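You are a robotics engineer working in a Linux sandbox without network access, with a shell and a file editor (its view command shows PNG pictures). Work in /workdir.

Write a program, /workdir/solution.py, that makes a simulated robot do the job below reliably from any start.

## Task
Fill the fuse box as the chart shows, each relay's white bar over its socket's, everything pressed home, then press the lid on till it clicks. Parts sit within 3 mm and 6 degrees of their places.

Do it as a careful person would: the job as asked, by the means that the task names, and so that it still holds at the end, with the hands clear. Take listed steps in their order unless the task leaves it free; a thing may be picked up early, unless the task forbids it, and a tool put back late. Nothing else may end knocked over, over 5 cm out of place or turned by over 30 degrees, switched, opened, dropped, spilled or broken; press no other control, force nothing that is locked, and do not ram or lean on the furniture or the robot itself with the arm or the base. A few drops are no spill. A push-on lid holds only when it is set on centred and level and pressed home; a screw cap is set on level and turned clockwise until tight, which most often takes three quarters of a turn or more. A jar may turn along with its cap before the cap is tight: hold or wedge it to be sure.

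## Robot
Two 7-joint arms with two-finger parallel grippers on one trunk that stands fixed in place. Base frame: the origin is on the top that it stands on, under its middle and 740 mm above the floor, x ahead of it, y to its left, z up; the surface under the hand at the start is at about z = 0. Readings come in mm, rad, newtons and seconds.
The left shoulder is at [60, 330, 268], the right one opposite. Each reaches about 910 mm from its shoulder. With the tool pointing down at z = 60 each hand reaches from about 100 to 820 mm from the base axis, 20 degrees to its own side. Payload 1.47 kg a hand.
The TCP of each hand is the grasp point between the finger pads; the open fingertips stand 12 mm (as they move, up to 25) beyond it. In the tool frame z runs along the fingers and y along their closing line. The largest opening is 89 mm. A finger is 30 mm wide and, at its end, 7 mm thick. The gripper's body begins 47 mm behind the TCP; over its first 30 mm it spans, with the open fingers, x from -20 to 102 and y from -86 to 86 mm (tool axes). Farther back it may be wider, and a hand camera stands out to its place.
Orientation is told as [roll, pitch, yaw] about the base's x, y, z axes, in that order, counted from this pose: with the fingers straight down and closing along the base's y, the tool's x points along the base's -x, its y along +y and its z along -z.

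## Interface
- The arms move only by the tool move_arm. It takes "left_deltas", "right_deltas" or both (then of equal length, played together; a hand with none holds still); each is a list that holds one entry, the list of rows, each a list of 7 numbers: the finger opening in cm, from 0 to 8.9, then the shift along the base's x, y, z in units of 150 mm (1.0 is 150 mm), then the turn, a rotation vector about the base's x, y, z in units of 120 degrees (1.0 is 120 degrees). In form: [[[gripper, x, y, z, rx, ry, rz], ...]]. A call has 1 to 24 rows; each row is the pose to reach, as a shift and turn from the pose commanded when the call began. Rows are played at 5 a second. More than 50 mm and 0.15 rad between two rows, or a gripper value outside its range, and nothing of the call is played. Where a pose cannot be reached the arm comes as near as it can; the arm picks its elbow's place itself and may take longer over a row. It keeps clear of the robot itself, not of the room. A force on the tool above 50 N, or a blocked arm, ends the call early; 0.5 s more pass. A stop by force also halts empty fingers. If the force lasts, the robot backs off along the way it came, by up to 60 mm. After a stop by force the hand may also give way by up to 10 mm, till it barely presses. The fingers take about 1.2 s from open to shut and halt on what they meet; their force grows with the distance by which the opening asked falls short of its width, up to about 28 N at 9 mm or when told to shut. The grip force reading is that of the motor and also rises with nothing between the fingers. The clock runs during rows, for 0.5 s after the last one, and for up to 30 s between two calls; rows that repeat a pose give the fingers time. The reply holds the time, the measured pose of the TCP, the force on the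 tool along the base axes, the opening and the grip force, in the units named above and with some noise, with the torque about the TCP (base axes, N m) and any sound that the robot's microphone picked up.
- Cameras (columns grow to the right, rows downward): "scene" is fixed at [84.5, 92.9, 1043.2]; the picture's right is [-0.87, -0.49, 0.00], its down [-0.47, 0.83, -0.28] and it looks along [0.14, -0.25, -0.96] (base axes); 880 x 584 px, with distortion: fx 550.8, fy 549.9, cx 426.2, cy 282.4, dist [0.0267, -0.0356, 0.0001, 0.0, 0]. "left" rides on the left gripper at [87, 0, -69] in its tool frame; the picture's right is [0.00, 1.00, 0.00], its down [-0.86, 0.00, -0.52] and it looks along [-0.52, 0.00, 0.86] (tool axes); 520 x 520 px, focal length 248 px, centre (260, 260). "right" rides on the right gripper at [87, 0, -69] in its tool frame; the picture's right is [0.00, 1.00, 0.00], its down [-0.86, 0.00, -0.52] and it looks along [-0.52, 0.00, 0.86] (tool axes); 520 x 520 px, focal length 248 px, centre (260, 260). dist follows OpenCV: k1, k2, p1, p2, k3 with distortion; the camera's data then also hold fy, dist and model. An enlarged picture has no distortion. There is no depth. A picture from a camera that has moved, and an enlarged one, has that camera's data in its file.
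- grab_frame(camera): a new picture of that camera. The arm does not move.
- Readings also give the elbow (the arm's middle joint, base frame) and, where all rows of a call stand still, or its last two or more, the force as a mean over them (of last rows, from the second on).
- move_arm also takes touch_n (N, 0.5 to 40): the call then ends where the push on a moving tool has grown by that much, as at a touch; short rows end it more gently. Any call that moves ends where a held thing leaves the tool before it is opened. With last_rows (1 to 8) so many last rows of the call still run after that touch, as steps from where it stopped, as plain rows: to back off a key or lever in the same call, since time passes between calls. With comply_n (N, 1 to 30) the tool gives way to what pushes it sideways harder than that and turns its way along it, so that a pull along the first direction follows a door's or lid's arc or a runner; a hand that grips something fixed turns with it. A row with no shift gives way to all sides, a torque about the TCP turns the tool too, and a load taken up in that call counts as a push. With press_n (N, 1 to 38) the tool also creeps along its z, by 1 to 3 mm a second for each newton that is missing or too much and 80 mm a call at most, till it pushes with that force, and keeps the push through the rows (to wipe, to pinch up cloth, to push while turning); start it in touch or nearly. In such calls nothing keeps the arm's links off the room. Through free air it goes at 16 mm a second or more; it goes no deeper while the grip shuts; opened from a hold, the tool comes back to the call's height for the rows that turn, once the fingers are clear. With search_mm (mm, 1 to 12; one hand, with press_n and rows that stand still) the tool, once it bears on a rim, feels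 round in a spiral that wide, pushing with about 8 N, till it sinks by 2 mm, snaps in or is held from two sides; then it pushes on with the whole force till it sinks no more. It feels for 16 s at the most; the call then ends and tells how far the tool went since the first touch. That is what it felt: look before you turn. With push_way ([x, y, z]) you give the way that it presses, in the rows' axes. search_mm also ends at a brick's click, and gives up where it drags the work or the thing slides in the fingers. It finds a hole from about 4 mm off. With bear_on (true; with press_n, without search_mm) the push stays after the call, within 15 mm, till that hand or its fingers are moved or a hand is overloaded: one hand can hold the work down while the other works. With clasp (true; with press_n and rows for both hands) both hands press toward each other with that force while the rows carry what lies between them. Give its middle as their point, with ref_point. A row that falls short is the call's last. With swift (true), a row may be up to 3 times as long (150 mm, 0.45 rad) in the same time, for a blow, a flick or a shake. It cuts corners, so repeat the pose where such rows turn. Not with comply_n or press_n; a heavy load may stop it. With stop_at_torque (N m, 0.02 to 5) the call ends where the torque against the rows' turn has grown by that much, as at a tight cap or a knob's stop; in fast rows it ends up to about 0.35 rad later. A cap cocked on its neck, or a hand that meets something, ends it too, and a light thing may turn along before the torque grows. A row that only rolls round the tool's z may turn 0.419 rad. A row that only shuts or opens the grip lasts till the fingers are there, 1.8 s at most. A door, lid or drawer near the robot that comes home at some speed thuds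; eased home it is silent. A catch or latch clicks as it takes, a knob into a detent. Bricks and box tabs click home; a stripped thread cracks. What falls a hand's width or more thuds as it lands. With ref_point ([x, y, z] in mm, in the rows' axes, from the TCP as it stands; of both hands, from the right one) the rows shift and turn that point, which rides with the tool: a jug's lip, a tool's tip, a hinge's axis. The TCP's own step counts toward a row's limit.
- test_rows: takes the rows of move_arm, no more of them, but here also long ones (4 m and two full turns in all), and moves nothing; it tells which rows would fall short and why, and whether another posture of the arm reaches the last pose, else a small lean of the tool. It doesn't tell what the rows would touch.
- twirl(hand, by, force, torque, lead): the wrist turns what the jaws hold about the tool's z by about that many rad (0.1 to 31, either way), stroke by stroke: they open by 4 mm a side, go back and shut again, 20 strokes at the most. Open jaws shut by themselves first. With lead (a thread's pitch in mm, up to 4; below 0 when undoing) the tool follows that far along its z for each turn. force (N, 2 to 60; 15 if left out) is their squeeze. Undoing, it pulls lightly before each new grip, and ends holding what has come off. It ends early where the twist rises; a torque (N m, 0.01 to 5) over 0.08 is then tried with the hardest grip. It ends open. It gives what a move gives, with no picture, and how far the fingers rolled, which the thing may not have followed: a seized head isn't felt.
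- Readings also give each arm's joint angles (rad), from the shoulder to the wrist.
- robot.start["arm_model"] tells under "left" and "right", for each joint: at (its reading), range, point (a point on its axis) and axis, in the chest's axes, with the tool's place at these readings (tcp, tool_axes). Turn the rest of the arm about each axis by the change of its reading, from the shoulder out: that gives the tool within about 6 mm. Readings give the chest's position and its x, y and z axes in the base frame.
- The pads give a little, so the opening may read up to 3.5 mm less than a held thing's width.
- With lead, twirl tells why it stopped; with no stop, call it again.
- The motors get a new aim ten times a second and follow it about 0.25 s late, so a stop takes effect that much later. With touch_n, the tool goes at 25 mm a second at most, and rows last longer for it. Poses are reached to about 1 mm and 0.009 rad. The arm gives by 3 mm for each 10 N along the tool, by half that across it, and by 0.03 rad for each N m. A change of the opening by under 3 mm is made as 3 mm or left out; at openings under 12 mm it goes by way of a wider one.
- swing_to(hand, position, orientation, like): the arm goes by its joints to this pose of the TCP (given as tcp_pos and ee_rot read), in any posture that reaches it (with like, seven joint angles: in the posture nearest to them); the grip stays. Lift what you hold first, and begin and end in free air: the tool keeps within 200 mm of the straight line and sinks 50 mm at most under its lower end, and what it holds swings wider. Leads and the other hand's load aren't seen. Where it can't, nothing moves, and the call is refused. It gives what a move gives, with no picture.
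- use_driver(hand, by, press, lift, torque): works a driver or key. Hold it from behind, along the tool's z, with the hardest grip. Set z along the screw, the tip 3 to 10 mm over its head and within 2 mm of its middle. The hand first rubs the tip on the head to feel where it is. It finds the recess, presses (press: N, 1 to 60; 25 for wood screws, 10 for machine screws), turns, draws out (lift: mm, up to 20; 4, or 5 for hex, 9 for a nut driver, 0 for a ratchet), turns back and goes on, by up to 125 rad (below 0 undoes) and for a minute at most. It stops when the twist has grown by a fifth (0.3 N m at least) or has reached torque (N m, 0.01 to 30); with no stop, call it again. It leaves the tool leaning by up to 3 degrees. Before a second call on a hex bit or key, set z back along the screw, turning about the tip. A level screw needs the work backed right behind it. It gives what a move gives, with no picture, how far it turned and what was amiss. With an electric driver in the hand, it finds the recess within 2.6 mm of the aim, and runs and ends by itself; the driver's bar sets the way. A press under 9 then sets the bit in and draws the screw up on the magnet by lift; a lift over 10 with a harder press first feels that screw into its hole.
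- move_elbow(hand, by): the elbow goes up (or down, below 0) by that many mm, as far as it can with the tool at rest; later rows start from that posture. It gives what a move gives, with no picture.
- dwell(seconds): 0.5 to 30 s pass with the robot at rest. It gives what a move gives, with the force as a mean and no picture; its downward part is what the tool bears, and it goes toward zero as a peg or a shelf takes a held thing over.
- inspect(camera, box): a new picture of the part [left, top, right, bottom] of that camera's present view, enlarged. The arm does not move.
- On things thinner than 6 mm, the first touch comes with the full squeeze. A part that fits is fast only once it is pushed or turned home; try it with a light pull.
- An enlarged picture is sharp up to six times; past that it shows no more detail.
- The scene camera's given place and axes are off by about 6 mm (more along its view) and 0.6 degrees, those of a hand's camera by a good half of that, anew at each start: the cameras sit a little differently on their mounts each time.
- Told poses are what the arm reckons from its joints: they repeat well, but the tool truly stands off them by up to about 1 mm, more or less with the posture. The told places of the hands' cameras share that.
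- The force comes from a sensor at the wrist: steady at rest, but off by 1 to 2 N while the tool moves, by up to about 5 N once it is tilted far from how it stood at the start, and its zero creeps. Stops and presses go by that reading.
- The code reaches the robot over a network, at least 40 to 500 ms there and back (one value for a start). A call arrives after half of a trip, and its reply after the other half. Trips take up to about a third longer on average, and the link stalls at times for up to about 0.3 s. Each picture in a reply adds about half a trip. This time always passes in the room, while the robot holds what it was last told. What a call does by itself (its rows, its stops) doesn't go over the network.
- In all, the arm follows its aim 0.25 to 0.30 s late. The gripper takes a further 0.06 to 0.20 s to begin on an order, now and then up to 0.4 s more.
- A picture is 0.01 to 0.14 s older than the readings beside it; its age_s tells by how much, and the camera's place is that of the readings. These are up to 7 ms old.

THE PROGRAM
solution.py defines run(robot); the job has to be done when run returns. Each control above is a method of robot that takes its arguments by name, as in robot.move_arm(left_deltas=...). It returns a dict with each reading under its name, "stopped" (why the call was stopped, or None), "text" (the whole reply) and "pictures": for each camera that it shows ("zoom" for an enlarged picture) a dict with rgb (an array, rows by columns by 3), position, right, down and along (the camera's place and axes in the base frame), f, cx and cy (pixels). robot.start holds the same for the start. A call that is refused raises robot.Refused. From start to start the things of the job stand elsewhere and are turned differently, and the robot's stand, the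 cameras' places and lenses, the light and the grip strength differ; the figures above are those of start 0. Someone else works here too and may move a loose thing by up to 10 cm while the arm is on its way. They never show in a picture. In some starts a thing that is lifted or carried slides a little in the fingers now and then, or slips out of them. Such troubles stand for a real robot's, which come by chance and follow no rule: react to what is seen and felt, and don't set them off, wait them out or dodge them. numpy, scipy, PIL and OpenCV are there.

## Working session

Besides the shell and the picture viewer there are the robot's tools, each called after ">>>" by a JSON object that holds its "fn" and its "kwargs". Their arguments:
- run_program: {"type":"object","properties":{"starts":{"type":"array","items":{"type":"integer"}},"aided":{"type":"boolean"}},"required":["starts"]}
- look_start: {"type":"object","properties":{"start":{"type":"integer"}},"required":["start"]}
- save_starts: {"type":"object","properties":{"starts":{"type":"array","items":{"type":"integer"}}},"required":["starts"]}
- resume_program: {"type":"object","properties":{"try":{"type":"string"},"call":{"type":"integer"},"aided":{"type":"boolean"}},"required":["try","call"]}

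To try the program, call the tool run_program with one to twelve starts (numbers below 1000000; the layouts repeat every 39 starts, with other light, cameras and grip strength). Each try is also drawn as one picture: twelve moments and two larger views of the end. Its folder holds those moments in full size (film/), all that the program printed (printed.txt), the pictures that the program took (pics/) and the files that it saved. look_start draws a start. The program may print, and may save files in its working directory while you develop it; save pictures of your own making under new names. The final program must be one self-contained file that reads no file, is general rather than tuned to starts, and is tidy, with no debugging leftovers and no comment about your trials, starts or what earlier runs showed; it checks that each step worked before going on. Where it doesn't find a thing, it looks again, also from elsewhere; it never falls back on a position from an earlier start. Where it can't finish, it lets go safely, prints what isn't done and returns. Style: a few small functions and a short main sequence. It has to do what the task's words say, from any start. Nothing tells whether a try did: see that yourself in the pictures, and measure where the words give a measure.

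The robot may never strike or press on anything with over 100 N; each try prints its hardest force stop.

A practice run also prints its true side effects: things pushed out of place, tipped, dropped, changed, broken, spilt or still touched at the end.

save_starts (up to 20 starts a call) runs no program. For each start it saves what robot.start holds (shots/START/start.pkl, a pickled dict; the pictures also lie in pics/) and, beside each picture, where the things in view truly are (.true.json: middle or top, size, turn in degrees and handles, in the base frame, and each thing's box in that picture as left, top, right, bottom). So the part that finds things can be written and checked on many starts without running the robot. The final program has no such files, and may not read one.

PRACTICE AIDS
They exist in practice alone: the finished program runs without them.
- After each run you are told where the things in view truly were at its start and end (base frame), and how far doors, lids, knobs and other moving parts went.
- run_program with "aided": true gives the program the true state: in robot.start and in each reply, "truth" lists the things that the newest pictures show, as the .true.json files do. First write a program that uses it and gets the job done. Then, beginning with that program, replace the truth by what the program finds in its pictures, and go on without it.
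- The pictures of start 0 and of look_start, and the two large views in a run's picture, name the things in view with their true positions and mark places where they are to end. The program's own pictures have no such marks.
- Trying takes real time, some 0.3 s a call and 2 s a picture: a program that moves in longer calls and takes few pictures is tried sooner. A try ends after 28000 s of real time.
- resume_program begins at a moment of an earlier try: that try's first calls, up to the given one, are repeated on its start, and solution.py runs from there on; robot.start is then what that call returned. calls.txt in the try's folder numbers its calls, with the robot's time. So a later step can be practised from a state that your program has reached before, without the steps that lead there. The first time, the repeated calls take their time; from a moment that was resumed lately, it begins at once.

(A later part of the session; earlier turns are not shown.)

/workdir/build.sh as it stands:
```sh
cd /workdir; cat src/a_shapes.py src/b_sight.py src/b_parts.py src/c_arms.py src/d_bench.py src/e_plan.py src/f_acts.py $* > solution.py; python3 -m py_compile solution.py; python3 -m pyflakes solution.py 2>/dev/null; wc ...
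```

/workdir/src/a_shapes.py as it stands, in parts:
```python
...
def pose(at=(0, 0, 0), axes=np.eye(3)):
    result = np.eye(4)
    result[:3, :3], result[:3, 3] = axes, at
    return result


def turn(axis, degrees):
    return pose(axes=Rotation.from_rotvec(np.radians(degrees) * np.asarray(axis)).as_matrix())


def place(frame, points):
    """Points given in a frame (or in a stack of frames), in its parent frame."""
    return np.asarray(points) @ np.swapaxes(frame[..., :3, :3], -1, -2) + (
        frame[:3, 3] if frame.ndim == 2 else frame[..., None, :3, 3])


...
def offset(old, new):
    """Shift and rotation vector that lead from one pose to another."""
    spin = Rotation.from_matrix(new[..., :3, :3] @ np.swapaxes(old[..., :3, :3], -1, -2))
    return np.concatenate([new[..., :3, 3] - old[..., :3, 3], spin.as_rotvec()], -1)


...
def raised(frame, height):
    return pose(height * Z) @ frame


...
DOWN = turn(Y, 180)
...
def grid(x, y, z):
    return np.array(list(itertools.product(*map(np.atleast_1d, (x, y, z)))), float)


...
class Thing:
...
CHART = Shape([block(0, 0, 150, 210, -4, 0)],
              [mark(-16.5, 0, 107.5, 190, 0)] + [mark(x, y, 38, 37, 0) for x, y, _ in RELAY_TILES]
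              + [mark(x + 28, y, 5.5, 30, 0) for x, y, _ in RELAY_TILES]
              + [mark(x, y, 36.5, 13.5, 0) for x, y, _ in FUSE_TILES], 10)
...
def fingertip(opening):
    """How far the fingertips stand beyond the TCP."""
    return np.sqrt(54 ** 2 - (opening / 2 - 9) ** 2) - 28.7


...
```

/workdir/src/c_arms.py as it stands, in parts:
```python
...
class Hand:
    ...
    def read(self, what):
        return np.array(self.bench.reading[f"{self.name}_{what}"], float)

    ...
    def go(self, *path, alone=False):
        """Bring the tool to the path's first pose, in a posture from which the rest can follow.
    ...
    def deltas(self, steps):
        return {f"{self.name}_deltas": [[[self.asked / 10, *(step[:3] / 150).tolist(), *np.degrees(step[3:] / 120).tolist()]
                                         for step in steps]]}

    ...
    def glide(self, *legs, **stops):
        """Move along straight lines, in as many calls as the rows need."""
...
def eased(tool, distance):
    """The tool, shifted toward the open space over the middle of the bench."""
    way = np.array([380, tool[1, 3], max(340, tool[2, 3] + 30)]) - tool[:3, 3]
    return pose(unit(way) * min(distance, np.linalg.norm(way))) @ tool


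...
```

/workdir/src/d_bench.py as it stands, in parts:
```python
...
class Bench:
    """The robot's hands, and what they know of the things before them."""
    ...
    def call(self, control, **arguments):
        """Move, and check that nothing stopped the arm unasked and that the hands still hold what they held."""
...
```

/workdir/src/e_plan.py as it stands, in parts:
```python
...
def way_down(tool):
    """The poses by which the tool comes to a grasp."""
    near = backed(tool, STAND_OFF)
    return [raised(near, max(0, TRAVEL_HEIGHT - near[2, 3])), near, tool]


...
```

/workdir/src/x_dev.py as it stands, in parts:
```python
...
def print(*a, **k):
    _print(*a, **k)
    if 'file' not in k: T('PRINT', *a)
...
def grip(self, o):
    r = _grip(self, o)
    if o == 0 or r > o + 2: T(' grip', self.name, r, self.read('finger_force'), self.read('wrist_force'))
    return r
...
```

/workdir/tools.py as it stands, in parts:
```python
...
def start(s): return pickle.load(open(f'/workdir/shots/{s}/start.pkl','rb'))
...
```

>>> {"fn": "run_program", "kwargs": {"starts": [6,25,0,30,31,32], "aided": true}}

```text
start 6: the program ran to its end; ended at 1255 s after 557 calls; force stops 0; side effects: none; picture: runs/026_start6/film.png
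truly, at the start (base frame, mm): yellow blade fuse middle [443.0, -89.0, 4.0], turned -60.0 degrees; red blade fuse middle [229.0, 237.0, 4.0], turned -177.0 degrees; green blade fuse middle [108.0, -29.0, 4.0], turned 100.0 degrees; blue blade fuse middle [51.0, 63.0, 4.0], turned 18.0 degrees; orange blade fuse middle [414.0, 3.0, 4.0], turned -33.0 degrees; green blade fuse middle [204.0, -282.0, 20.0], turned 1.0 degrees; white blade fuse middle [358.0, 98.0, 4.0], turned -134.0 degrees; lamp relay middle [160.0, -144.0, 19.0], turned -90.0 degrees; flasher relay middle [153.0, -276.0, 19.0], turned -83.0 degrees; lamp relay middle [436.0, -165.0, 19.0], turned 27.0 degrees; horn relay middle [357.0, -24.0, 19.0], turned 75.0 degrees; fuse box lid middle [213.0, -569.0, 39.0], turned 22.0 degrees; fuse chart middle [642.0, -227.0, 133.0], turned -90.0 degrees; black wire spool middle [715.0, 90.0, 35.0], turned 90.0 degrees
truly, at the end (base frame, mm): yellow blade fuse middle [245.0, -159.0, 50.0], turned 90.0 degrees; red blade fuse middle [245.0, -186.0, 50.0], turned 90.0 degrees; green blade fuse middle [245.0, -294.0, 50.0], turned 90.0 degrees; blue blade fuse middle [245.0, -240.0, 50.0], turned 90.0 degrees; orange blade fuse middle [245.0, -267.0, 50.0], turned -90.0 degrees; green blade fuse middle [245.0, -213.0, 50.0], turned 90.0 degrees; white blade fuse middle [245.0, -321.0, 50.0], turned 90.0 degrees; lamp relay middle [307.0, -164.0, 54.0], turned -90.0 degrees; flasher relay middle [307.0, -215.0, 53.0], turned -90.0 degrees; lamp relay middle [307.0, -264.0, 54.0], turned -90.0 degrees; horn relay middle [307.0, -314.0, 54.0], turned -90.0 degrees; fuse box lid middle [272.0, -240.0, 61.0], turned 90.0 degrees; torch middle [700.0, -760.0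, 22.0], turned -40.0 degrees; insulating tape middle [710.0, -600.0, 10.0], turned -90.0 degrees
Setback: the fingers got no proper hold of the yellow relay
Setback: the green fuse is no longer where it was seen
Setback: the blue fuse is no longer where it was seen
Setback: the blue fuse is no longer where it was seen
Setback: the green fuse is no longer where it was seen
Setback: the green fuse is no longer where it was seen
Setback: the green fuse is no longer where it was seen
The box is filled and closed.
real 1825 cpu 290

start 25: the program ran to its end; ended at 761 s after 425 calls; force stops 0; side effects: none; picture: runs/026_start25/film.png
truly, at the start (base frame, mm): yellow blade fuse middle [102.0, -143.0, 4.0], turned 119.0 degrees; red blade fuse middle [135.0, -139.0, 4.0], turned -166.0 degrees; green blade fuse middle [12.0, 136.0, 4.0], turned 156.0 degrees; blue blade fuse middle [331.0, -140.0, 4.0], turned 24.0 degrees; orange blade fuse middle [335.0, 115.0, 4.0], turned -40.0 degrees; green blade fuse middle [197.0, 150.0, 25.0], turned -90.0 degrees; white blade fuse middle [117.0, 136.0, 4.0], turned -54.0 degrees; lamp relay middle [328.0, -50.0, 19.0], turned -126.0 degrees; flasher relay middle [86.0, -72.0, 19.0], turned -134.0 degrees; lamp relay middle [337.0, 39.0, 19.0], turned -27.0 degrees; horn relay middle [64.0, 157.0, 19.0], turned 123.0 degrees; fuse box lid middle [128.0, -502.0, 39.0], turned 8.0 degrees; fuse chart middle [540.0, -177.0, 133.0], turned -106.0 degrees; black wire spool middle [665.0, 140.0, 35.0], turned 90.0 degrees; yellow wire spool middle [685.0, 250.0, 35.0], turned 90.0 degrees; red wire spool middle [670.0, 360.0, 35.0], turned 90.0 degrees
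truly, at the end (base frame, mm): yellow blade fuse middle [195.0, -109.0, 50.0], turned 90.0 degrees; red blade fuse middle [195.0, -136.0, 50.0], turned -90.0 degrees; green blade fuse middle [195.0, -244.0, 50.0], turned -90.0 degrees; blue blade fuse middle [195.0, -190.0, 50.0], turned -90.0 degrees; orange blade fuse middle [195.0, -217.0, 50.0], turned -90.0 degrees; green blade fuse middle [195.0, -163.0, 50.0], turned 90.0 degrees; white blade fuse middle [195.0, -271.0, 50.0], turned -90.0 degrees; lamp relay middle [257.0, -215.0, 53.0], turned -89.0 degrees; flasher relay middle [257.0, -164.0, 54.0], turned -90.0 degrees; lamp relay middle [257.0, -114.0, 54.0], turned -90.0 degrees; horn relay middle [257.0, -265.0, 53.0], turned -90.0 degrees; fuse box lid middle [222.0, -190.0, 61.0], turned 90.0 degrees; notebook middle [610.0, 730.0, 7.0], turned -102.0 degrees; torch middle [650.0, -710.0, 22.0], turned -40.0 degrees; insulating tape middle [660.0, -550.0, 10.0], turned -90.0 degrees
The box is filled and closed.
real 1215 cpu 132

start 0: the program ran to its end; ended at 1492 s after 609 calls; force stops 2, the hardest at 50 N; side effects: none; picture: runs/026_start0/film.png
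truly, at the start (base frame, mm): yellow blade fuse middle [177.0, -285.0, 4.0], turned 180.0 degrees; red blade fuse middle [37.0, 176.0, 4.0], turned -69.0 degrees; green blade fuse middle [294.0, -102.0, 5.0], turned -119.0 degrees; blue blade fuse middle [406.0, -48.0, 4.0], turned 124.0 degrees; orange blade fuse middle [169.0, -321.0, 4.0], turned 4.0 degrees; green blade fuse middle [63.0, -196.0, 4.0], turned 41.0 degrees; white blade fuse middle [440.0, 71.0, 4.0], turned 102.0 degrees; lamp relay middle [85.0, 47.0, 19.0], turned -91.0 degrees; flasher relay middle [184.0, -32.0, 19.0], turned 118.0 degrees; lamp relay middle [389.0, -182.0, 19.0], turned 73.0 degrees; horn relay middle [454.0, -45.0, 19.0], turned -89.0 degrees; fuse box lid middle [174.0, -462.0, 39.0], turned 179.0 degrees; fuse chart middle [639.0, -270.0, 133.0], turned -99.0 degrees; black wire spool middle [715.0, 90.0, 35.0], turned 90.0 degrees; insulating tape middle [710.0, -600.0, 10.0], turned -90.0 degrees
truly, at the end (base frame, mm): yellow blade fuse middle [245.0, -159.0, 50.0], turned 90.0 degrees; red blade fuse middle [245.0, -186.0, 50.0], turned 90.0 degrees; green blade fuse middle [245.0, -213.0, 50.0], turned 90.0 degrees; blue blade fuse middle [245.0, -240.0, 50.0], turned 90.0 degrees; orange blade fuse middle [245.0, -267.0, 50.0], turned -90.0 degrees; green blade fuse middle [245.0, -294.0, 50.0], turned 90.0 degrees; white blade fuse middle [245.0, -321.0, 50.0], turned 90.0 degrees; lamp relay middle [307.0, -265.0, 53.0], turned -90.0 degrees; flasher relay middle [307.0, -215.0, 53.0], turned -90.0 degrees; lamp relay middle [307.0, -165.0, 53.0], turned -90.0 degrees; horn relay middle [307.0, -315.0, 53.0], turned -90.0 degrees; fuse box lid middle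 [272.0, -240.0, 61.0], turned -90.0 degrees; notebook middle [660.0, 680.0, 7.0], turned -102.0 degrees; torch middle [700.0, -760.0, 22.0], turned -40.0 degrees; insulating tape middle [710.0, -600.0, 10.0], turned -90.0 degrees
Setback: the yellow fuse is no longer where it was seen
Setback: the green fuse is no longer where it was seen
Setback: the orange fuse is no longer where it was seen
Setback: the orange fuse is no longer where it was seen
Setback: the green fuse is no longer where it was seen
Setback: the green fuse is no longer where it was seen
Setback: the green fuse is no longer where it was seen
Setback: the green fuse is no longer where it was seen
Setback: the green fuse is no longer where it was seen
Setback: the green fuse is no longer where it was seen
Setback: the green fuse is no longer where it was seen
The box is filled and closed.
real 2136 cpu 459

start 30: the program ran to its end; ended at 1174 s after 491 calls; force stops 0; side effects: none; picture: runs/026_start30/film.png
truly, at the start (base frame, mm): yellow blade fuse middle [448.0, -233.0, 4.0], turned -158.0 degrees; red blade fuse middle [325.0, 137.0, 25.0], turned 90.0 degrees; green blade fuse middle [295.0, -66.0, 5.0], turned 177.0 degrees; blue blade fuse middle [388.0, 120.0, 4.0], turned -142.0 degrees; orange blade fuse middle [295.0, 238.0, 4.0], turned 114.0 degrees; green blade fuse middle [397.0, -36.0, 4.0], turned -18.0 degrees; white blade fuse middle [136.0, -185.0, 4.0], turned 169.0 degrees; lamp relay middle [406.0, -171.0, 19.0], turned 90.0 degrees; flasher relay middle [90.0, 213.0, 19.0], turned 142.0 degrees; lamp relay middle [148.0, -81.0, 19.0], turned -136.0 degrees; horn relay middle [446.0, -106.0, 19.0], turned -18.0 degrees; fuse box lid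 middle [232.0, -520.0, 39.0], turned 149.0 degrees; fuse chart middle [640.0, -176.0, 133.0], turned -80.0 degrees; black wire spool middle [715.0, 140.0, 35.0], turned 90.0 degrees
truly, at the end (base frame, mm): yellow blade fuse middle [245.0, -109.0, 50.0], turned 90.0 degrees; red blade fuse middle [245.0, -136.0, 50.0], turned 90.0 degrees; green blade fuse middle [245.0, -244.0, 50.0], turned 90.0 degrees; blue blade fuse middle [245.0, -190.0, 50.0], turned -90.0 degrees; orange blade fuse middle [245.0, -217.0, 50.0], turned 90.0 degrees; green blade fuse middle [245.0, -163.0, 50.0], turned -90.0 degrees; white blade fuse middle [245.0, -271.0, 50.0], turned -90.0 degrees; lamp relay middle [307.0, -215.0, 54.0], turned -89.0 degrees; flasher relay middle [307.0, -165.0, 54.0], turned -90.0 degrees; lamp relay middle [307.0, -115.0, 53.0], turned -90.0 degrees; horn relay middle [307.0, -264.0, 54.0], turned -90.0 degrees; fuse box lid middle [272.0, -190.0, 61.0], turned -90.0 degrees; torch middle [700.0, -710.0, 22.0], turned -40.0 degrees
Setback: the green fuse is no longer where it was seen
Setback: the green fuse is no longer where it was seen
Setback: the green fuse is no longer where it was seen
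Setback: the green fuse is no longer where it was seen
Setback: the green fuse is no longer where it was seen
Setback: the green fuse is no longer where it was seen
The box is filled and closed.
real 1699 cpu 307

start 31: the program ran to its end; ended at 760 s after 366 calls; force stops 0; side effects: none; picture: runs/026_start31/film.png
truly, at the start (base frame, mm): yellow blade fuse middle [119.0, -16.0, 4.0], turned 102.0 degrees; red blade fuse middle [2.0, 231.0, 4.0], turned 170.0 degrees; green blade fuse middle [217.0, 528.0, 4.0], turned 63.0 degrees; blue blade fuse middle [54.0, 144.0, 4.0], turned -21.0 degrees; orange blade fuse middle [444.0, 448.0, 4.0], turned 148.0 degrees; green blade fuse middle [126.0, 228.0, 4.0], turned 88.0 degrees; white blade fuse middle [339.0, 203.0, 4.0], turned -127.0 degrees; lamp relay middle [413.0, 184.0, 19.0], turned 49.0 degrees; lamp relay middle [335.0, -60.0, 19.0], turned -151.0 degrees; horn relay middle [88.0, 76.0, 19.0], turned 25.0 degrees; fuse box lid middle [181.0, -136.0, 39.0], turned -1.0 degrees; fuse chart middle [593.0, 141.0, 133.0], turned -80.0 degrees; insulating tape middle [660.0, -250.0, 10.0], turned -90.0 degrees; black wire spool middle [665.0, 440.0, 35.0], turned 90.0 degrees; yellow wire spool middle [685.0, 550.0, 35.0], turned 90.0 degrees; torch middle [650.0, -410.0, 22.0], turned -40.0 degrees
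truly, at the end (base frame, mm): yellow blade fuse middle [100.0, 38.0, 4.0], turned 102.0 degrees; red blade fuse middle [-6.0, 208.0, 4.0], turned 170.0 degrees; green blade fuse middle [195.0, 56.0, 50.0], turned 90.0 degrees; blue blade fuse middle [195.0, 110.0, 50.0], turned 90.0 degrees; orange blade fuse middle [195.0, 83.0, 50.0], turned -90.0 degrees; green blade fuse middle [195.0, 137.0, 50.0], turned 90.0 degrees; white blade fuse middle [195.0, 29.0, 50.0], turned -90.0 degrees; lamp relay middle [257.0, 184.0, 54.0], turned -90.0 degrees; flasher relay middle [257.0, 135.0, 53.0], turned -90.0 degrees; lamp relay middle [256.0, 85.0, 54.0], turned -90.0 degrees; horn relay middle [257.0, 35.0, 54.0], turned -90.0 degrees; fuse box lid middle [181.0, -136.0, 39.0], turned -1.0 degrees
Setback: the fingers got no proper hold of the orange fuse
Setback: the yellow fuse is no longer where it was seen
Setback: the yellow fuse is no longer where it was seen
Setback: the left arm can't make way
Setback: the left arm can't make way
Setback: the left arm can't make way
Setback: the left arm can't make way
Setback: the left arm can't make way
Setback: the left arm can't make way
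Setback: the left arm can't make way
Setback: the left arm can't make way
Setback: the left arm can't make way
Setback: the left arm can't make way
Setback: the left arm can't make way
Setback: the left arm can't make way
Not done: the yellow fuse, the red fuse, the lid
real 1221 cpu 216

start 32: the program ran to its end; ended at 1169 s after 583 calls; force stops 1, the hardest at 50 N; side effects: none; picture: runs/026_start32/film.png
truly, at the start (base frame, mm): yellow blade fuse middle [83.0, -11.0, 4.0], turned 1.0 degrees; red blade fuse middle [435.0, -139.0, 4.0], turned 163.0 degrees; green blade fuse middle [417.0, -36.0, 4.0], turned 92.0 degrees; blue blade fuse middle [93.0, 55.0, 4.0], turned -89.0 degrees; orange blade fuse middle [156.0, -278.0, 4.0], turned 63.0 degrees; green blade fuse middle [258.0, 233.0, 4.0], turned -15.0 degrees; white blade fuse middle [372.0, -183.0, 4.0], turned 97.0 degrees; lamp relay middle [442.0, 73.0, 19.0], turned 167.0 degrees; flasher relay middle [226.0, -105.0, 14.0], turned 144.0 degrees; lamp relay middle [96.0, -121.0, 19.0], turned -29.0 degrees; horn relay middle [370.0, 130.0, 19.0], turned -42.0 degrees; fuse box lid middle [132.0, -556.0, 39.0], turned -28.0 degrees; fuse chart middle [608.0, -325.0, 133.0], turned -82.0 degrees; black wire spool middle [715.0, 90.0, 35.0], turned 90.0 degrees; yellow wire spool middle [735.0, 200.0, 35.0], turned 90.0 degrees
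truly, at the end (base frame, mm): yellow blade fuse middle [245.0, -159.0, 50.0], turned 90.0 degrees; red blade fuse middle [245.0, -186.0, 50.0], turned -90.0 degrees; green blade fuse middle [245.0, -294.0, 50.0], turned 90.0 degrees; blue blade fuse middle [245.0, -240.0, 50.0], turned 90.0 degrees; orange blade fuse middle [245.0, -267.0, 50.0], turned -90.0 degrees; green blade fuse middle [245.0, -213.0, 50.0], turned 90.0 degrees; white blade fuse middle [245.0, -321.0, 50.0], turned 90.0 degrees; lamp relay middle [307.0, -264.0, 54.0], turned -90.0 degrees; flasher relay middle [307.0, -215.0, 53.0], turned -90.0 degrees; lamp relay middle [307.0, -164.0, 54.0], turned -90.0 degrees; horn relay middle [307.0, -315.0, 53.0], turned -90.0 degrees; fuse box lid middle [272.0, -240.0, 61.0], turned 90.0 degrees; notebook middle [660.0, 680.0, 7.0], turned -102.0 degrees; torch middle [700.0, -760.0, 22.0], turned -40.0 degrees; insulating tape middle [710.0, -600.0, 10.0], turned -90.0 degrees
truly, parts that move: brown mailer right lid wing turns from 90 (shut) to 0 (open) degrees: 0 at the start, 0 to 0 on the way, 0 at the end
Setback: the fingers got no proper hold of the green fuse
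Setback: the white fuse is no longer where it was seen
Setback: the white fuse is no longer where it was seen
Setback: the green fuse is no longer where it was seen
Setback: the yellow fuse is no longer where it was seen
Setback: the yellow fuse is no longer where it was seen
Setback: the orange fuse is no longer where it was seen
Setback: the orange fuse is no longer where it was seen
The box is filled and closed.
real 1770 cpu 282
```

```bash
cd /workdir; for s in 6 0 30 31 32; do echo == $s; grep -B2 "no longer" runs/026_start$s/trace.txt | grep -v "PRINT\|^--" | cut -c1-150 | head -8; done; echo; grep -h -B4 -A2 "passed its limit" runs/026_start0/trace.txt runs/026_start32/trace.txt | cut -c1-190; tail -32 runs/026_start31/trace.txt | cut -c1-170 | head -20
```

```text
== 6
[302 686s] plan the green fuse drag left [ 206.4 -277.8   58.7] [90. -0.  0.] [-80. 139.] open 0 w 0.0 cost 12.0 1.9s
[305 691s]   recognise the green fuse [ 205.9 -279.7   14.5] [-179.6   -7.4  166.3] merit 36 0.46 12.0s vs green blade fuse [2.7 0.9 0.3] tilt 35
[332 778s] plan the blue fuse pass right [129.8 111.2  26.5] [17.9 -3.  -0. ]  open 42 w 29.1 cost 2.8 0.2s
[336 784s]   recognise the blue fuse [123.1 116.8  23.2] [112.7   0.    0. ] merit -51 0.05 0.9s 
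[348 815s] plan the blue fuse pass right [128.4 111.6  26.5] [-162.2    3.     0. ]  open 42 w 29.1 cost 7.6 0.1s
[351 818s]   recognise the blue fuse [139.7 108.6  23.1] [-161.5   -0.     0. ] merit -18 0.27 0.9s 
[372 870s] plan the green fuse pass left [ 138.5 -149.    26.5] [99.8 -3.   0. ]  open 42 w 29.1 cost 2.4 0.1s
[375 874s]   recognise the green fuse [ 130.2 -152.8   23.1] [-173.    0.   -0.] merit -63 0.05 1.0s 
== 0
[301 668s] plan the yellow fuse pass left [ 122.9 -130.2   26.5] [ 0.2 -3.  -0. ]  open 42 w 29.1 cost 3.0 0.1s
[304 674s]   recognise the yellow fuse [ 133.  -141.7   23.1] [90.  0. -0.] merit -62 0.00 1.0s 
[338 748s] plan the green fuse shift left [ 420.  -105.3   27.8] [60.7 15.   0. ]  open 42 w 29.1 cost 17.2 9.2s
[342 767s]   recognise the green fuse [ 413.3 -107.2   23.2] [177.3   0.    0. ] merit -50 0.06 1.1s 
[364 847s] plan the orange fuse pass left [ 108.5 -144.3   26.5] [-175.8    3.     0. ]  open 42 w 29.1 cost 8.8 0.1s
[367 851s]   recognise the orange fuse [ 130.4 -148.3   23.1] [97.5 -0.   0. ] merit -52 0.01 1.0s 
[379 881s] plan the orange fuse pass left [  96.3 -141.1   26.5] [-3.6 -3.   0. ]  open 42 w 29.1 cost 13.4 0.4s
[382 887s]   recognise the orange fuse [  87.1 -155.5   23.1] [72.4 -0.  -0. ] merit -50 0.08 0.9s 
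== 30
[335 736s] plan the green fuse shift left [407.9 -34.   28.4] [165. -15.   0.]  open 43 w 29.7 cost 17.1 0.4s
[338 741s]   recognise the green fuse [430.2 -32.5  23.2] [-106.   -0.    0.] merit -58 0.06 1.0s 
[350 780s] plan the green fuse shift left [407.9 -33.7  27.9] [-14.6  15.    0. ]  open 42 w 29.5 cost 22.7 0.3s
[354 785s]   recognise the green fuse [408.1 -30.3  23.1] [4.1 0.  0. ] merit -57 0.08 1.0s 
[366 836s] plan the green fuse shift left [402.5 -35.4  27.1] [-17.1   0.   -0. ]  open 42 w 29.1 cost 27.0 0.4s
[369 841s]   recognise the green fuse [405.5 -24.   23.1] [75.1  0.  -0. ] merit -50 0.07 1.1s 
[381 892s] plan the green fuse shift left [398.8 -34.6  27.6] [164.5  -0.    0. ]  open 42 w 29.2 cost 31.9 0.3s
[384 896s]   recognise the green fuse [400.6 -27.   23.1] [-112.1    0.    -0. ] merit -53 0.05 1.0s 
== 31
[313 584s] plan the yellow fuse pass right [ 81.4 119.7  26.5] [-78.7   3.    0. ]  open 42 w 29.1 cost 3.1 0.1s
[316 589s]   recognise the yellow fuse [ 60.6 156.8  23.1] [-172.4   -0.    -0. ] merit -53 0.02 1.0s 
[330 638s] plan the yellow fuse pass right [ 79.6 118.9  26.5] [102.2  -3.   -0. ]  open 42 w 29.1 cost 11.9 0.1s
[334 651s]   recognise the yellow fuse [ 60.8 138.6  23.2] [-164.2   -0.     0. ] merit -62 0.01 1.1s 
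== 32
[279 546s] plan the white fuse pass left [416.9 -34.1  26.5] [96.4 -3.   0. ]  open 42 w 29.1 cost 2.5 0.1s
[282 550s]   recognise the white fuse [410.5 -21.   23.1] [-179.6    0.     0. ] merit -36 0.16 0.9s 
[295 576s] plan the white fuse pass left [421.2 -37.9  26.5] [-82.2   3.   -0. ]  open 42 w 29.1 cost 7.4 0.1s
[298 579s]   recognise the white fuse [411.3   0.   23.1] [-7.7  0.  -0. ] merit -20 0.19 0.8s 
[340 673s] plan the green fuse pass right [268.9 199.9  26.5] [-14.7  -3.   -0. ]  open 42 w 29.1 cost 2.3 0.1s
[343 677s]   recognise the green fuse [271.9 185.4  23.1] [67.4  0.  -0. ] merit -58 0.00 1.0s 
[385 761s] plan the yellow fuse pass left [ 130.4 -115.4   26.5] [ 1.3 -3.   0. ]  open 42 w 29.1 cost 2.8 0.1s
[388 766s]   recognise the yellow fuse [ 143.1 -125.1   23.2] [-90.2   0.    0. ] merit -44 0.14 1.0s 

[518 1313s] plan the green fuse drag left [ 299.7 -107.2   33.8] [60. -0.  0.] [120.   0.] open 0 w 0.0 cost 10.4 0.4s
[521 1331s]   recognise the green fuse [ 299.1 -107.9    4.2] [-120.2   87.    -0. ] merit 124 0.86 1.1s vs green blade fuse [ 0.1  0.4 -0.1] tilt 87
[521 1331s] plan the green fuse drag left [ 299.1 -107.9   33.8] [60. -0.  0.] [120.   0.] open 0 w 0.0 cost 10.2 0.3s
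[524 1334s]  move left {'touch_n': 3} [ 299.7 -108.3   33.2] F [-0.7  0.7  0.5] open 0.0 the force on the tool changed by as much []
[525 1338s]  move left {'press_n': 3.5} [ 330.1 -108.    33.4] F [-0.5 -0.1 -0.1] open 0.0 the force on the tool passed its limit a []
[526 1342s] plan the green fuse pass left [428.5 -91.8  26.5] [59.8  3.   0. ]  open 42 w 29.1 cost 27.1 0.3s
[529 1346s]   recognise the green fuse [ 410.4 -127.3   23.2] [-4.6 -0.  -0. ] merit -57 0.05 1.0s 
--
[534 1351s] plan the green fuse drag left [ 330.3 -100.3   33.8] [-150.   -0.    0.] [74. 74.] open 0 w 0.0 cost 10.2 0.3s
[537 1372s]   recognise the green fuse [ 330.3 -101.1    4.2] [-123.2   87.    -0. ] merit 126 0.81 1.1s vs green blade fuse [ 0.7 -0.  -0.1] tilt 87
[537 1372s] plan the green fuse drag left [ 330.3 -101.1   33.8] [-150.   -0.    0.] [74. 74.] open 0 w 0.0 cost 9.7 0.3s
[540 1375s]  move left {'touch_n': 3} [ 330.5 -102.8   33.2] F [-0.9  0.3  0.6] open 0.0 the force on the tool changed by as much []
[541 1378s]  move left {'press_n': 3.5} [361.3 -69.9  33.2] F [-1.2  0.2  1.2] open 0.0 the force on the tool passed its limit a []
[542 1383s] plan the green fuse pass left [414.1 -12.   26.5] [-123.2   -3.    -0. ]  open 42 w 29.1 cost 2.1 0.1s
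[545 1386s]   recognise the green fuse [401.  -25.2  23.1] [-36.4   0.    0. ] merit -35 0.19 1.0s 
--
[509 1040s] plan the orange fuse drag left [ 122.4 -195.6   33.8] [-150.   -0.    0.] [ 0. 56.] open 0 w 0.0 cost 12.4 0.4s
[512 1046s]   recognise the orange fuse [ 122.8 -195.1    4.2] [59.7 87.   0. ] merit 123 0.81 1.5s vs orange blade fuse [-0.3 -0.4 -0.1] tilt 87
[512 1046s] plan the orange fuse drag left [ 122.8 -195.1   33.8] [-150.   -0.    0.] [ 0. 56.] open 0 w 0.0 cost 12.0 0.5s
[515 1050s]  move left {'touch_n': 3} [ 122.8 -195.8   33.3] F [-0.4  0.5  0.7] open 0.0 the force on the tool changed by as much []
[516 1053s]  move left {'press_n': 3.5} [ 123.3 -156.    33.2] F [-0.7  0.7  1.7] open 0.0 the force on the tool passed its limit a []
[517 1057s] plan the orange fuse pass left [ 113.3 -155.2   26.5] [-120.3    3.    -0. ]  open 42 w 29.1 cost 22.2 0.5s
[520 1060s]   recognise the orange fuse [ 122.2 -169.9    4.2] [60.2 87.  -0. ] merit 123 0.82 1.4s vs orange blade fuse [ 0.2 -1.1 -0.1] tilt 87
[344 681s]   recognise the yellow fuse [247.7 137.1  81.7] [   6.5   42.  -171.1] merit 62 0.49 12.7s vs flasher relay [-5.2  1.6 33.2] tilt 0
[345 681s]   recognise the white fuse [104.8  24.2   4.2] [102.2  87.    0. ] merit 126 0.82 1.2s vs yellow blade fuse [-0.9  1.2 -0.1] tilt 87
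[345 681s] plan the yellow fuse drag right [105.6  24.2  38. ] [ 0. 33.  0.] [-31. 116.] open 0 w 0.0 cost 15.1 9.0s
[349 712s]   recognise the yellow fuse [105.3  24.1   4.2] [102.5  87.    0. ] merit 121 0.83 1.1s vs yellow blade fuse [-0.4  1.2 -0.1] tilt 87
[349 712s] plan the yellow fuse drag right [106.1  24.1  38. ] [ 0. 33.  0.] [-31. 116.] open 0 w 0.0 cost 13.8 0.4s
[352 715s]  move right {'touch_n': 3} [106.8  24.6  36.4] F [ 0.6 -0.4  0.7] open 0.0 the force on the tool changed by as much []
[353 718s]  move right {'press_n': 3.5} [ 74.5 139.6  28.5] F [ 0.9 -0.5  0.8] open 0.0  []
[354 724s] plan the red fuse drag left [-12.  229.7  33.3] [-60.  -0.  33.] [-44. -76.] open 0 w 0.0 cost 17.4 12.0s
[360 748s]   recognise the red fuse [ -3.9 233.4   4.2] [169.9  87.    0. ] merit 112 0.82 1.0s vs red blade fuse [ 0.   1.4 -0.1] tilt 87
[360 748s] plan the red fuse drag left [-11.  229.4  33.3] [-60.  -0.  33.] [-44. -76.] open 0 w 0.0 cost 16.1 0.9s
[363 752s]  move left {'touch_n': 3} [-11.7 228.7  31.8] F [-0.3  0.2  0.9] open 0.0 the force on the tool changed by as much []
[364 754s]  move left {'press_n': 3.5} [-55.5 153.1  26.2] F [-0.4  0.2 -0.1] open 0.0  []
[365 760s] plan the red fuse pass right [-29.6 154.   26.5] [-10.1   3.   -0. ]  open 42 w 29.1 cost 5.3 0.1s
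[365 760s] PRINT Setback: the left arm can't make way
[365 760s] plan the red fuse pass right [-29.6 154.   26.5] [169.9  -3.    0. ]  open 42 w 29.1 cost 10.8 0.1s
[365 760s] PRINT Setback: the left arm can't make way
[365 760s] plan the red fuse shift right [-44.  156.5  25.2] [-10.1  -0.   -0. ]  open 42 w 29.1 cost 19.9 2.1s
[365 760s] PRINT Setback: the left arm can't make way
[365 760s] plan the yellow fuse shift right [ 74.  139.9  25.2] [117.5  -0.   -0. ]  open 47 w 34.4 cost 20.1 1.6s
[365 760s] PRINT Setback: the left arm can't make way
```

```bash
cd /workdir; for s in 6 0 30 32; do echo == $s; grep -A1 "plan the .* drag\|press_n': 3.5" runs/026_start$s/trace.txt | grep "recognise\|press_n\|touch_n" | sed 's/the force on the tool//; s/merit.*vs/vs/; s/open 0.0//; s/  */ /g' | cut -c1-140 | head -24; done
```

```text
== 6
[305 691s] recognise the green fuse [ 205.9 -279.7 14.5] [-179.6 -7.4 166.3] vs green blade fuse [2.7 0.9 0.3] tilt 35
[327 764s] recognise the blue fuse [57.5 64.9 4.2] [17.9 87. -0. ] vs blue blade fuse [ 0.7 0. -0.1] tilt 87
[330 767s] move right {'touch_n': 3} [57.1 58.4 35.8] F [0.5 0.1 1.2] changed by as much []
[331 771s] move right {'press_n': 3.5} [147.4 110.7 27.5] F [-1.5 -1.1 4.1] []
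[343 802s] recognise the blue fuse [70. 73.3 4.2] [17.8 87. -0. ] vs blue blade fuse [ 0.2 -0.6 -0.1] tilt 87
[346 805s] move right {'touch_n': 3} [69. 76. 33.3] F [ 0.5 -0.5 1.1] changed by as much []
[347 808s] move right {'press_n': 3.5} [146. 117.8 32.6] F [0.5 0. 0.2] []
[358 831s] recognise the blue fuse [117.8 100.6 4.2] [17.8 87. -0. ] vs blue blade fuse [ 0. -0.2 -0.1] tilt 87
[361 834s] move right {'touch_n': 3} [118.2 100.6 33.3] F [0.2 0. 1. ] changed by as much []
[362 838s] move right {'press_n': 3.5} [140.5 123.5 33.2] F [-0.2 -0.9 3.7] []
[367 856s] recognise the green fuse [106.3 -22.4 4.2] [99.8 87. 0. ] vs green blade fuse [-0.6 0.6 -0.1] tilt 87
[370 860s] move left {'touch_n': 3} [100. -23. 36.] F [0.3 0.3 0.3] changed by as much []
[371 863s] move left {'press_n': 3.5} [ 128.5 -129.4 27.9] F [0.1 3. 3.5] []
[413 954s] recognise the green fuse [ 203.4 -284.4 22.5] [176.9 -12.5 -52.6] vs green blade fuse [-1.2 2.5 -1.1] tilt 35
[416 968s] move left {'touch_n': 3} [ 203.6 -284.6 67. ] F [ 0.1 0. -0.5] changed by as much []
[417 971s] move left {'press_n': 3.5} [ 134.1 -164.5 24.6] F [ 0.8 -0.7 0.7] []
[418 976s] move left {'press_n': 3.5} [ 119.7 -139.9 24.3] F [ 1.7 -2.2 3.4] []
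[426 996s] move right {'touch_n': 3} [132. 118.2 33.3] F [0.5 0.1 0.8] changed by as much []
[427 999s] move right {'press_n': 3.5} [146.8 125.6 32.9] F [ 0. -0.5 3.1] []
[482 1115s] recognise the green fuse [ 176.1 -281. 4.2] [-6.1 87. -0. ] vs green blade fuse [-1. 0.7 -0.1] tilt 87
[485 1120s] move left {'touch_n': 3} [ 176.6 -279.8 33.5] F [0.1 1.3 2.4] []
[486 1123s] move left {'press_n': 3.5} [ 139. -141.1 29.3] F [ 0.3 0.5 -0.6] []
[487 1129s] move left {'press_n': 3.5} [ 134.6 -124.2 24.8] F [0.4 0.2 0.3] []
== 0
[215 461s] recognise the green fuse [ 291.2 -106.7 6.4] [-118.8 75. 0.4] vs green blade fuse [ 0.1 0.5 -0.2] tilt 75
[218 475s] move left {'touch_n': 3} [ 291. -107. 37.7] F [-0.5 -0.2 0.9] changed by as much []
[219 478s] move left {'press_n': 3.5} [ 419.4 -106.6 24.5] F [-3.4 0.5 5. ] []
[254 559s] recognise the green fuse [ 68. -191.9 4.2] [40.6 87. 0. ] vs green blade fuse [ 0.4 0.2 -0.1] tilt 87
[257 562s] move left {'touch_n': 3} [ 62.5 -195.8 35.8] F [-1. 0. 0.4] changed by as much []
[258 565s] move left {'press_n': 3.5} [ 124.9 -132.7 35.9] F [-1.6 -0.8 3.5] []
[295 652s] recognise the yellow fuse [ 183. -284.7 4.2] [ 0.2 87. -0. ] vs yellow blade fuse [-0.1 0.3 -0.1] tilt 87
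[298 656s] move left {'touch_n': 3} [ 183.4 -283. 33.1] F [-0.6 -0.5 0.7] changed by as much []
[299 659s] move left {'press_n': 3.5} [ 146.2 -145.5 26.6] F [-0.8 0. 0.1] []
[300 665s] move left {'press_n': 3.5} [ 142.2 -130. 24.4] F [-0.2 -1.9 3.2] []
[349 790s] recognise the green fuse [ 295.5 -107. 6.4] [ 61.7 -75. -0.2] vs green blade fuse [ 0.3 0.2 -0.2] tilt 76
[352 805s] move left {'touch_n': 3} [ 296.3 -107.2 37.1] F [-0.1 -0.4 1.2] changed by as much []
[353 808s] move left {'press_n': 3.5} [ 423. -106.6 24.2] F [-2. 0.7 3.4] []
[358 829s] recognise the orange fuse [ 174.8 -320.7 4.2] [ 4.2 87. -0. ] vs orange blade fuse [-0.3 -0.1 -0.1] tilt 87
[361 833s] move left {'touch_n': 3} [ 174.8 -311.8 31.9] F [-0.2 -0.1 0.7] changed by as much []
[362 836s] move left {'press_n': 3.5} [ 138.4 -176.1 22.9] F [ 0.5 -1.3 3.6] []
[363 842s] move left {'press_n': 3.5} [ 127.5 -136.2 22.8] F [ 0.4 -2.2 3.9] []
[374 868s] recognise the orange fuse [ 143.9 -250.4 4.2] [-3.6 87. 0. ] vs orange blade fuse [-0.2 -0. -0.1] tilt 87
[377 872s] move left {'touch_n': 3} [ 144.6 -248.9 33.6] F [-0.6 -0.3 0.9] []
[378 874s] move left {'press_n': 3.5} [ 115. -140.7 29.7] F [-0.7 0.2 0.1] []
[390 904s] recognise the orange fuse [ 108. -182.2 4.2] [-9.1 87. -0. ] vs orange blade fuse [ 0. 0.7 -0.1] tilt 87
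[393 908s] move left {'touch_n': 3} [ 107.8 -183.2 33.2] F [-1. -0.3 0.8] changed by as much []
[394 911s] move left {'press_n': 3.5} [ 121.4 -135.8 33.1] F [-0.9 -1.1 3.2] []
[448 1055s] recognise the green fuse [ 296.7 -107.3 6.4] [ -1.3 -80.3 63.3] vs green blade fuse [ 0.5 0.1 -0. ] tilt 85
== 30
[330 712s] recognise the green fuse [290.5 -64.8 7. ] [176.5 74.6 11.9] vs green blade fuse [ 1.1 -0.4 0.4] tilt 77
[333 726s] move left {'touch_n': 3} [290.4 -65.6 36.8] F [-0.3 0.2 -0.3] []
[334 729s] move left {'press_n': 3.5} [406.5 -32.8 24.2] F [-1.8 0.1 4. ] []
[345 755s] recognise the green fuse [290.4 -64.4 6.6] [174.3 76. 9.1] vs green blade fuse [0.2 0.1 0.1] tilt 76
[348 769s] move left {'touch_n': 3} [290.7 -64.6 37.4] F [0.3 0.3 0.2] changed by as much []
[349 773s] move left {'press_n': 3.5} [405.9 -33.4 24.4] F [-1.5 -0.2 3. ] []
[361 810s] recognise the green fuse [294.4 -64.3 6.1] [163.4 76.6 0.5] vs green blade fuse [ 1. -0.1 -0.4] tilt 74
[364 826s] move left {'touch_n': 3} [294.5 -63.8 36.1] F [0.4 0.2 0.3] changed by as much []
[365 829s] move left {'press_n': 3.5} [403.3 -34.9 24.5] F [0.1 0.6 0.9] []
[376 867s] recognise the green fuse [294.5 -64.7 6.6] [165.7 74.7 1.2] vs green blade fuse [ 0.2 -0.3 -0.1] tilt 74
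[379 881s] move left {'touch_n': 3} [294.8 -64.3 36.2] F [0.3 0.2 0.5] changed by as much []
[380 885s] move left {'press_n': 3.5} [402.8 -36. 24.5] F [-1.2 0.3 4.1] []
[391 920s] recognise the green fuse [295.3 -65.5 7.1] [166.5 73.2 0.9] vs green blade fuse [ 0.9 -0.9 0.4] tilt 74
[394 934s] move left {'touch_n': 3} [295.6 -65.4 36.3] F [ 0.4 0.1 -0.1] []
[395 937s] move left {'press_n': 3.5} [403.3 -35.8 24.6] F [-2.2 -0.2 3.3] []
[417 1012s] recognise the green fuse [294.7 -65.6 6.9] [169.3 74.2 4. ] vs green blade fuse [-0.6 -1.1 0.3] tilt 74
[420 1029s] move right {'touch_n': 3} [294.2 -63.6 37.3] F [0.6 0.3 0.1] changed by as much []
[421 1032s] move right {'press_n': 3.5} [403. -35.1 24.5] F [-2.1 -1. 2.9] []
[432 1057s] recognise the green fuse [300.1 -66. 4.2] [170.5 87. 0. ] vs green blade fuse [ 0.1 -1. -0.1] tilt 87
[435 1061s] move right {'touch_n': 3} [300.1 -64.1 33. ] F [ 0.6 -1. 0.3] changed by as much []
[436 1064s] move right {'press_n': 3.5} [396.4 -8.4 33.4] F [-0.8 -1.2 3.5] []
== 32
[273 531s] recognise the white fuse [ 371.3 -177.9 4.2] [96.4 87. 0. ] vs white blade fuse [ 0. -0.9 -0.1] tilt 87
[276 534s] move left {'touch_n': 3} [ 371. -178.1 33.2] F [0.6 0.2 1. ] changed by as much []
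[277 537s] move left {'press_n': 3.5} [408. -44.2 24.4] F [-1.7 -2.2 5.2] []
[278 542s] move left {'press_n': 3.5} [415. -15.8 24.6] F [-0.6 -1.8 2.9] []
[290 563s] recognise the white fuse [ 385.6 -143. 4.2] [97.8 87. 0. ] vs white blade fuse [ 0.4 -1.1 -0.1] tilt 87
[293 566s] move left {'touch_n': 3} [ 384.5 -142.4 33.1] F [-0.2 0.1 0.8] changed by as much []
[294 569s] move left {'press_n': 3.5} [419.3 -21. 24.3] F [-1. -2.3 4.5] []
[335 661s] recognise the green fuse [207.7 274.3 4.2] [-14.7 87. -0. ] vs green blade fuse [-0.2 -0.1 -0.1] tilt 87
[338 664s] move right {'touch_n': 3} [208.1 275. 33.4] F [ 0.7 -0.7 1.3] changed by as much []
[339 666s] move right {'press_n': 3.5} [286.3 195.4 24.7] F [-0.3 0. 2.6] []
[380 749s] recognise the yellow fuse [ 89. -11. 4.2] [ 1.3 87. 0. ] vs yellow blade fuse [-0. -0.2 -0.1] tilt 87
[383 752s] move left {'touch_n': 3} [ 82. -11.7 35.7] F [-0.2 0. 0.7] changed by as much []
[384 755s] move left {'press_n': 3.5} [ 143.2 -114.3 27.8] F [0.1 0.4 0.2] []
[397 795s] recognise the yellow fuse [107.1 -35.5 4.2] [10.9 87. 0. ] vs yellow blade fuse [ 0.1 -0.6 -0.1] tilt 87
[400 798s] move left {'touch_n': 3} [104. -30.2 36. ] F [0.1 0.2 0.7] changed by as much []
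[401 801s] move left {'press_n': 3.5} [ 130.8 -130. 27.8] F [-1. 2.8 4.8] []
[420 833s] recognise the yellow fuse [113. -58.9 4.2] [11.4 87. -0. ] vs yellow blade fuse [ 0. -1.1 -0.1] tilt 87
[423 836s] move left {'touch_n': 3} [112.9 -59.5 33.4] F [-0.2 0.3 0.4] changed by as much []
[424 839s] move left {'press_n': 3.5} [ 133.7 -135.4 33.3] F [-0.6 2.8 6.9] []
[433 856s] move left {'touch_n': 3} [ 109.7 -127. 33.3] F [-0.1 0.7 0.8] changed by as much []
[434 859s] move left {'press_n': 3.5} [ 141.7 -127. 33.4] F [-1.4 0.3 2.9] []
[475 947s] recognise the orange fuse [ 158.4 -273.5 4.2] [62.6 87. -0. ] vs orange blade fuse [-0.4 -0.9 -0.1] tilt 87
[478 952s] move left {'touch_n': 3} [ 158.7 -264.3 31.9] F [-0.1 0.1 0.7] changed by as much []
[479 954s] move left {'press_n': 3.5} [ 124. -135.4 23.1] F [ 0.2 -1.6 3.3] []
```

```bash
cd /workdir; cat > src/x_probe2.py <<'E'
def run(robot):
    np.set_printoptions(precision=1,suppress=True,linewidth=170)
    b=Bench(robot); b.chart=Thing(CHART,pose((900,-600,0)))
    s=int(round(robot.start['left_tcp_pos'][0]*10))
    for hand in b.hands: hand.glide((eased(hand.tool, 100), 35))
    at=np.array([197,199,8.6]); h=b.hands[1]
    def tr():
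        r=robot.grab_frame(camera=h.name); t=min([t for t in r['truth'] if 'green blade' in t['name']],key=lambda t:np.linalg.norm(t['centre']-at)); return np.array(t['centre'])
    def one(variant,way,lean,yaw):
        nonlocal at
        tool=turn(Z,yaw)@turn(*lean)@DOWN
        tips = place(tool, grid([-15, 15], [-6.3, 6.3], fingertip(0))); touch = tips[tips[:, 2] < tips[:, 2].min() + 0.1].mean(0)
        tool=pose(at-touch)@tool
        if np.linalg.norm(offset(h.tool,tool)[3:])>.7 or np.linalg.norm(offset(h.tool,tool)[:2])>150: h.glide((raised(h.tool,60),30)); h.go(*way_down(tool)); h.grip(0)
        h.glide((raised(tool,50),30)); c0=tr()
        h.glide((raised(tool,10),20)); h.glide((raised(tool,-3),6),touch_n=3)
        kind,force,pace=variant; end=pose(way)@h.tool
        if kind=='pre':
            b.call('move_arm',**h.deltas(np.zeros((3,6))),press_n=force,push_way=[0,0,-1]); h.glide((pose(way)@h.tool,pace),press_n=force,push_way=[0,0,-1])
        if kind=='pos':
            h.glide((raised(h.tool,-force),1),(raised(end,-force),pace),touch_n=30)
        st=(b.reading['stopped'] or '')[-95:-60]; F=h.read('wrist_force'); z=h.tool[2,3]-tool[2,3]
        h.glide((raised(h.tool,50),25))
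        try: c1=tr()
        except ValueError: c1=c0
        print(h.name[0],variant,way[:2],lean[1],'lag',(np.array(way)-(c1-c0))[:2],'dz',round(z,1),F,st); at=at+(c1-c0)*(1,1,0)
    one(('pre',7,4),(90,0,0),(X,0),0); one(('pre',7,4),(60,20,0),(X,0),0)
    for h in b.hands[::-1]:
      for variant in (('pre',7,5),('pre',11,5),('pos',2.5,5)):
        for way,lean,yaw in (((0,100,0),(X,0),0),((100,0,0),(X,0),0),((0,-100,0),(Y,-18),0),((-100,0,0),(X,25),0)):
            one(variant,way,lean,yaw)
        at[:2]=at[:2]
E
sh build.sh src/x_probe2.py
```

```text
1657 solution.py
```

>>> {"fn": "run_program", "kwargs": {"starts": [20], "aided": true}}

```text
start 20: the program ran to its end; ended at 322 s after 210 calls; force stops 7, the hardest at 59 N; side effects: none; picture: runs/027_start20/film.png
truly, at the start (base frame, mm): yellow blade fuse middle [413.0, -77.0, 4.0], turned -145.0 degrees; red blade fuse middle [378.0, 6.0, 4.0], turned -27.0 degrees; green blade fuse middle [141.0, 119.0, 4.0], turned 150.0 degrees; blue blade fuse middle [165.0, -227.0, 4.0], turned -38.0 degrees; orange blade fuse middle [383.0, -164.0, 4.0], turned 97.0 degrees; green blade fuse middle [197.0, 193.0, 4.0], turned 78.0 degrees; white blade fuse middle [160.0, 9.0, 4.0], turned 77.0 degrees; lamp relay middle [467.0, 82.0, 19.0], turned 8.0 degrees; flasher relay middle [160.0, -78.0, 19.0], turned -80.0 degrees; lamp relay middle [376.0, -362.0, 14.0], turned 46.0 degrees; horn relay middle [379.0, -216.0, 19.0], turned 101.0 degrees; fuse box lid middle [175.0, -527.0, 39.0], turned 31.0 degrees; fuse chart middle [588.0, -306.0, 133.0], turned -103.0 degrees; black wire spool middle [715.0, 90.0, 35.0], turned 90.0 degrees
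truly, at the end (base frame, mm): yellow blade fuse middle [413.0, -77.0, 4.0], turned -145.0 degrees; red blade fuse middle [378.0, 6.0, 4.0], turned -27.0 degrees; green blade fuse middle [112.0, 114.0, 4.0], turned -173.0 degrees; blue blade fuse middle [165.0, -227.0, 4.0], turned -38.0 degrees; orange blade fuse middle [383.0, -164.0, 4.0], turned 97.0 degrees; green blade fuse middle [125.0, 145.0, 4.0], turned 99.0 degrees; white blade fuse middle [160.0, 9.0, 4.0], turned 77.0 degrees; lamp relay middle [467.0, 82.0, 19.0], turned 8.0 degrees; flasher relay middle [160.0, -78.0, 19.0], turned -80.0 degrees; lamp relay middle [376.0, -362.0, 14.0], turned 46.0 degrees; horn relay middle [379.0, -216.0, 19.0], turned 101.0 degrees; fuse box lid middle [175.0, -527.0, 39.0], turned 31.0 degrees; torch middle [700.0, -760.0, 22.0], turned -40.0 degrees; insulating tape middle [710.0, -600.0, 10.0], turned -90.0 degrees
r ('pre', 7, 4) (90, 0) 0 lag [13. -4.] dz -1.1 [-2.6 -0.5  7.1] 
r ('pre', 7, 4) (60, 20) 0 lag [6. 4.] dz 0.1 [-2.8 -1.3  7.7] 
r ('pre', 7, 5) (0, 100) 0 lag [ 0. 13.] dz -0.1 [-0.5 -2.4  6.3] 
r ('pre', 7, 5) (100, 0) 0 lag [36. -3.] dz -1.0 [-1.6 -2.4  7. ] 
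r ('pre', 7, 5) (0, -100) -18 lag [ 0. -3.] dz -1.4 [-0.6  1.6  6.9] 
r ('pre', 7, 5) (-100, 0) 25 lag [-9. -6.] dz -2.0 [ 2.3 -0.5  6.8] 
r ('pre', 11, 5) (0, 100) 0 lag [ 0. 11.] dz 0.2 [-0.4 -4.2 12.1] 
r ('pre', 11, 5) (100, 0) 0 lag [15. -7.] dz -1.2 [-4.  -2.  12.4] 
r ('pre', 11, 5) (0, -100) -18 lag [ 1. -4.] dz -1.4 [-0.2  3.  10.2] 
r ('pre', 11, 5) (-100, 0) 25 lag [-81.  -3.] dz -1.8 [-0.1 -0.9  0.9] imit at 50 N (the readings are from
r ('pos', 2.5, 5) (0, 100) 0 lag [ 1. 42.] dz -2.2 [ 0.1  0.5 -0.8] 
r ('pos', 2.5, 5) (100, 0) 0 lag [33. -4.] dz -1.2 [ 0.5 -1.6  3.7] 
r ('pos', 2.5, 5) (0, -100) -18 lag [ -1. -18.] dz -2.6 [-0.2 -0.2  0.2] 
r ('pos', 2.5, 5) (-100, 0) 25 lag [-10.  -4.] dz -1.9 [ 1.8 -0.1  5.3] 
l ('pre', 7, 5) (0, 100) 0 lag [-3. 18.] dz 0.5 [0.1 1.3 7.9] 
l ('pre', 7, 5) (100, 0) 0 lag [97.  2.] dz -0.1 [0.2 0.4 0.8] imit at 50 N (the readings are from
l ('pre', 7, 5) (0, -100) -18 lag [-2. -8.] dz -1.4 [-0.9  3.4  8.8] 
l ('pre', 7, 5) (-100, 0) 25 lag [-10.   2.] dz -1.9 [ 2.1 -0.2  6.6] 
l ('pre', 11, 5) (0, 100) 0 lag [-6. 83.] dz -0.0 [0.1 0.1 0.3] imit at 50 N (the readings are from
l ('pre', 11, 5) (100, 0) 0 lag [88.  0.] dz -0.8 [0.2 0.6 1.2] imit at 50 N (the readings are from
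l ('pre', 11, 5) (0, -100) -18 lag [ -2. -44.] dz -1.6 [0.3 2.1 0.3] imit at 59 N (the readings are from
l ('pre', 11, 5) (-100, 0) 25 lag [-15.   0.] dz -1.7 [3.  0.  9.3] 
l ('pos', 2.5, 5) (0, 100) 0 lag [  1. 100.] dz -0.9 [-0.3  0.7  2.9] imit at 50 N (the readings are from
l ('pos', 2.5, 5) (100, 0) 0 lag [89.  1.] dz -0.8 [0.2 0.6 1.5] imit at 50 N (the readings are from
l ('pos', 2.5, 5) (0, -100) -18 lag [   0. -100.] dz -1.6 [-0.3  2.1  4.5]  much as was asked; the commanded p
l ('pos', 2.5, 5) (-100, 0) 25 lag [-19.   0.] dz -2.0 [ 2.8 -0.3  8.3]
```

```bash
cd /workdir; python3 - <<'E'
s=open('src/x_probe2.py').read()
s=s.replace("h.glide((pose(way)@h.tool,pace),press_n=force,push_way=[0,0,-1])","h.glide((pose(way)@h.tool,pace),press_n=force,push_way=[0,0,-1],**extra)")
s=s.replace("    def one(","    extra={}\n    def one(")
a=s.index("    one(('pre',7,4),(90")
s=s[:a]+'''    extra={'touch_n':15}
    try: one(('pre',5,2),(90,0,0),(X,0),0)
    except Setback as e: print(e); extra={}; one(('pre',5,2),(90,0,0),(X,0),0)
    one(('pre',5,2),(60,20,0),(X,0),0)
    h=b.hands[0]
    for variant in (('pre',5,2),('pre',7,2),('pre',4,1.2),('pre',6,1.2)):
        for way,lean,yaw in (((0,70,0),(X,0),0),((70,0,0),(X,0),0),((0,-70,0),(Y,-18),0),((-70,0,0),(X,25),0)):
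            one(variant,way,lean,yaw)
'''
open('src/x_probe2.py','w').write(s)
E
sh build.sh src/x_probe2.py
```

```text
1660 solution.py
```

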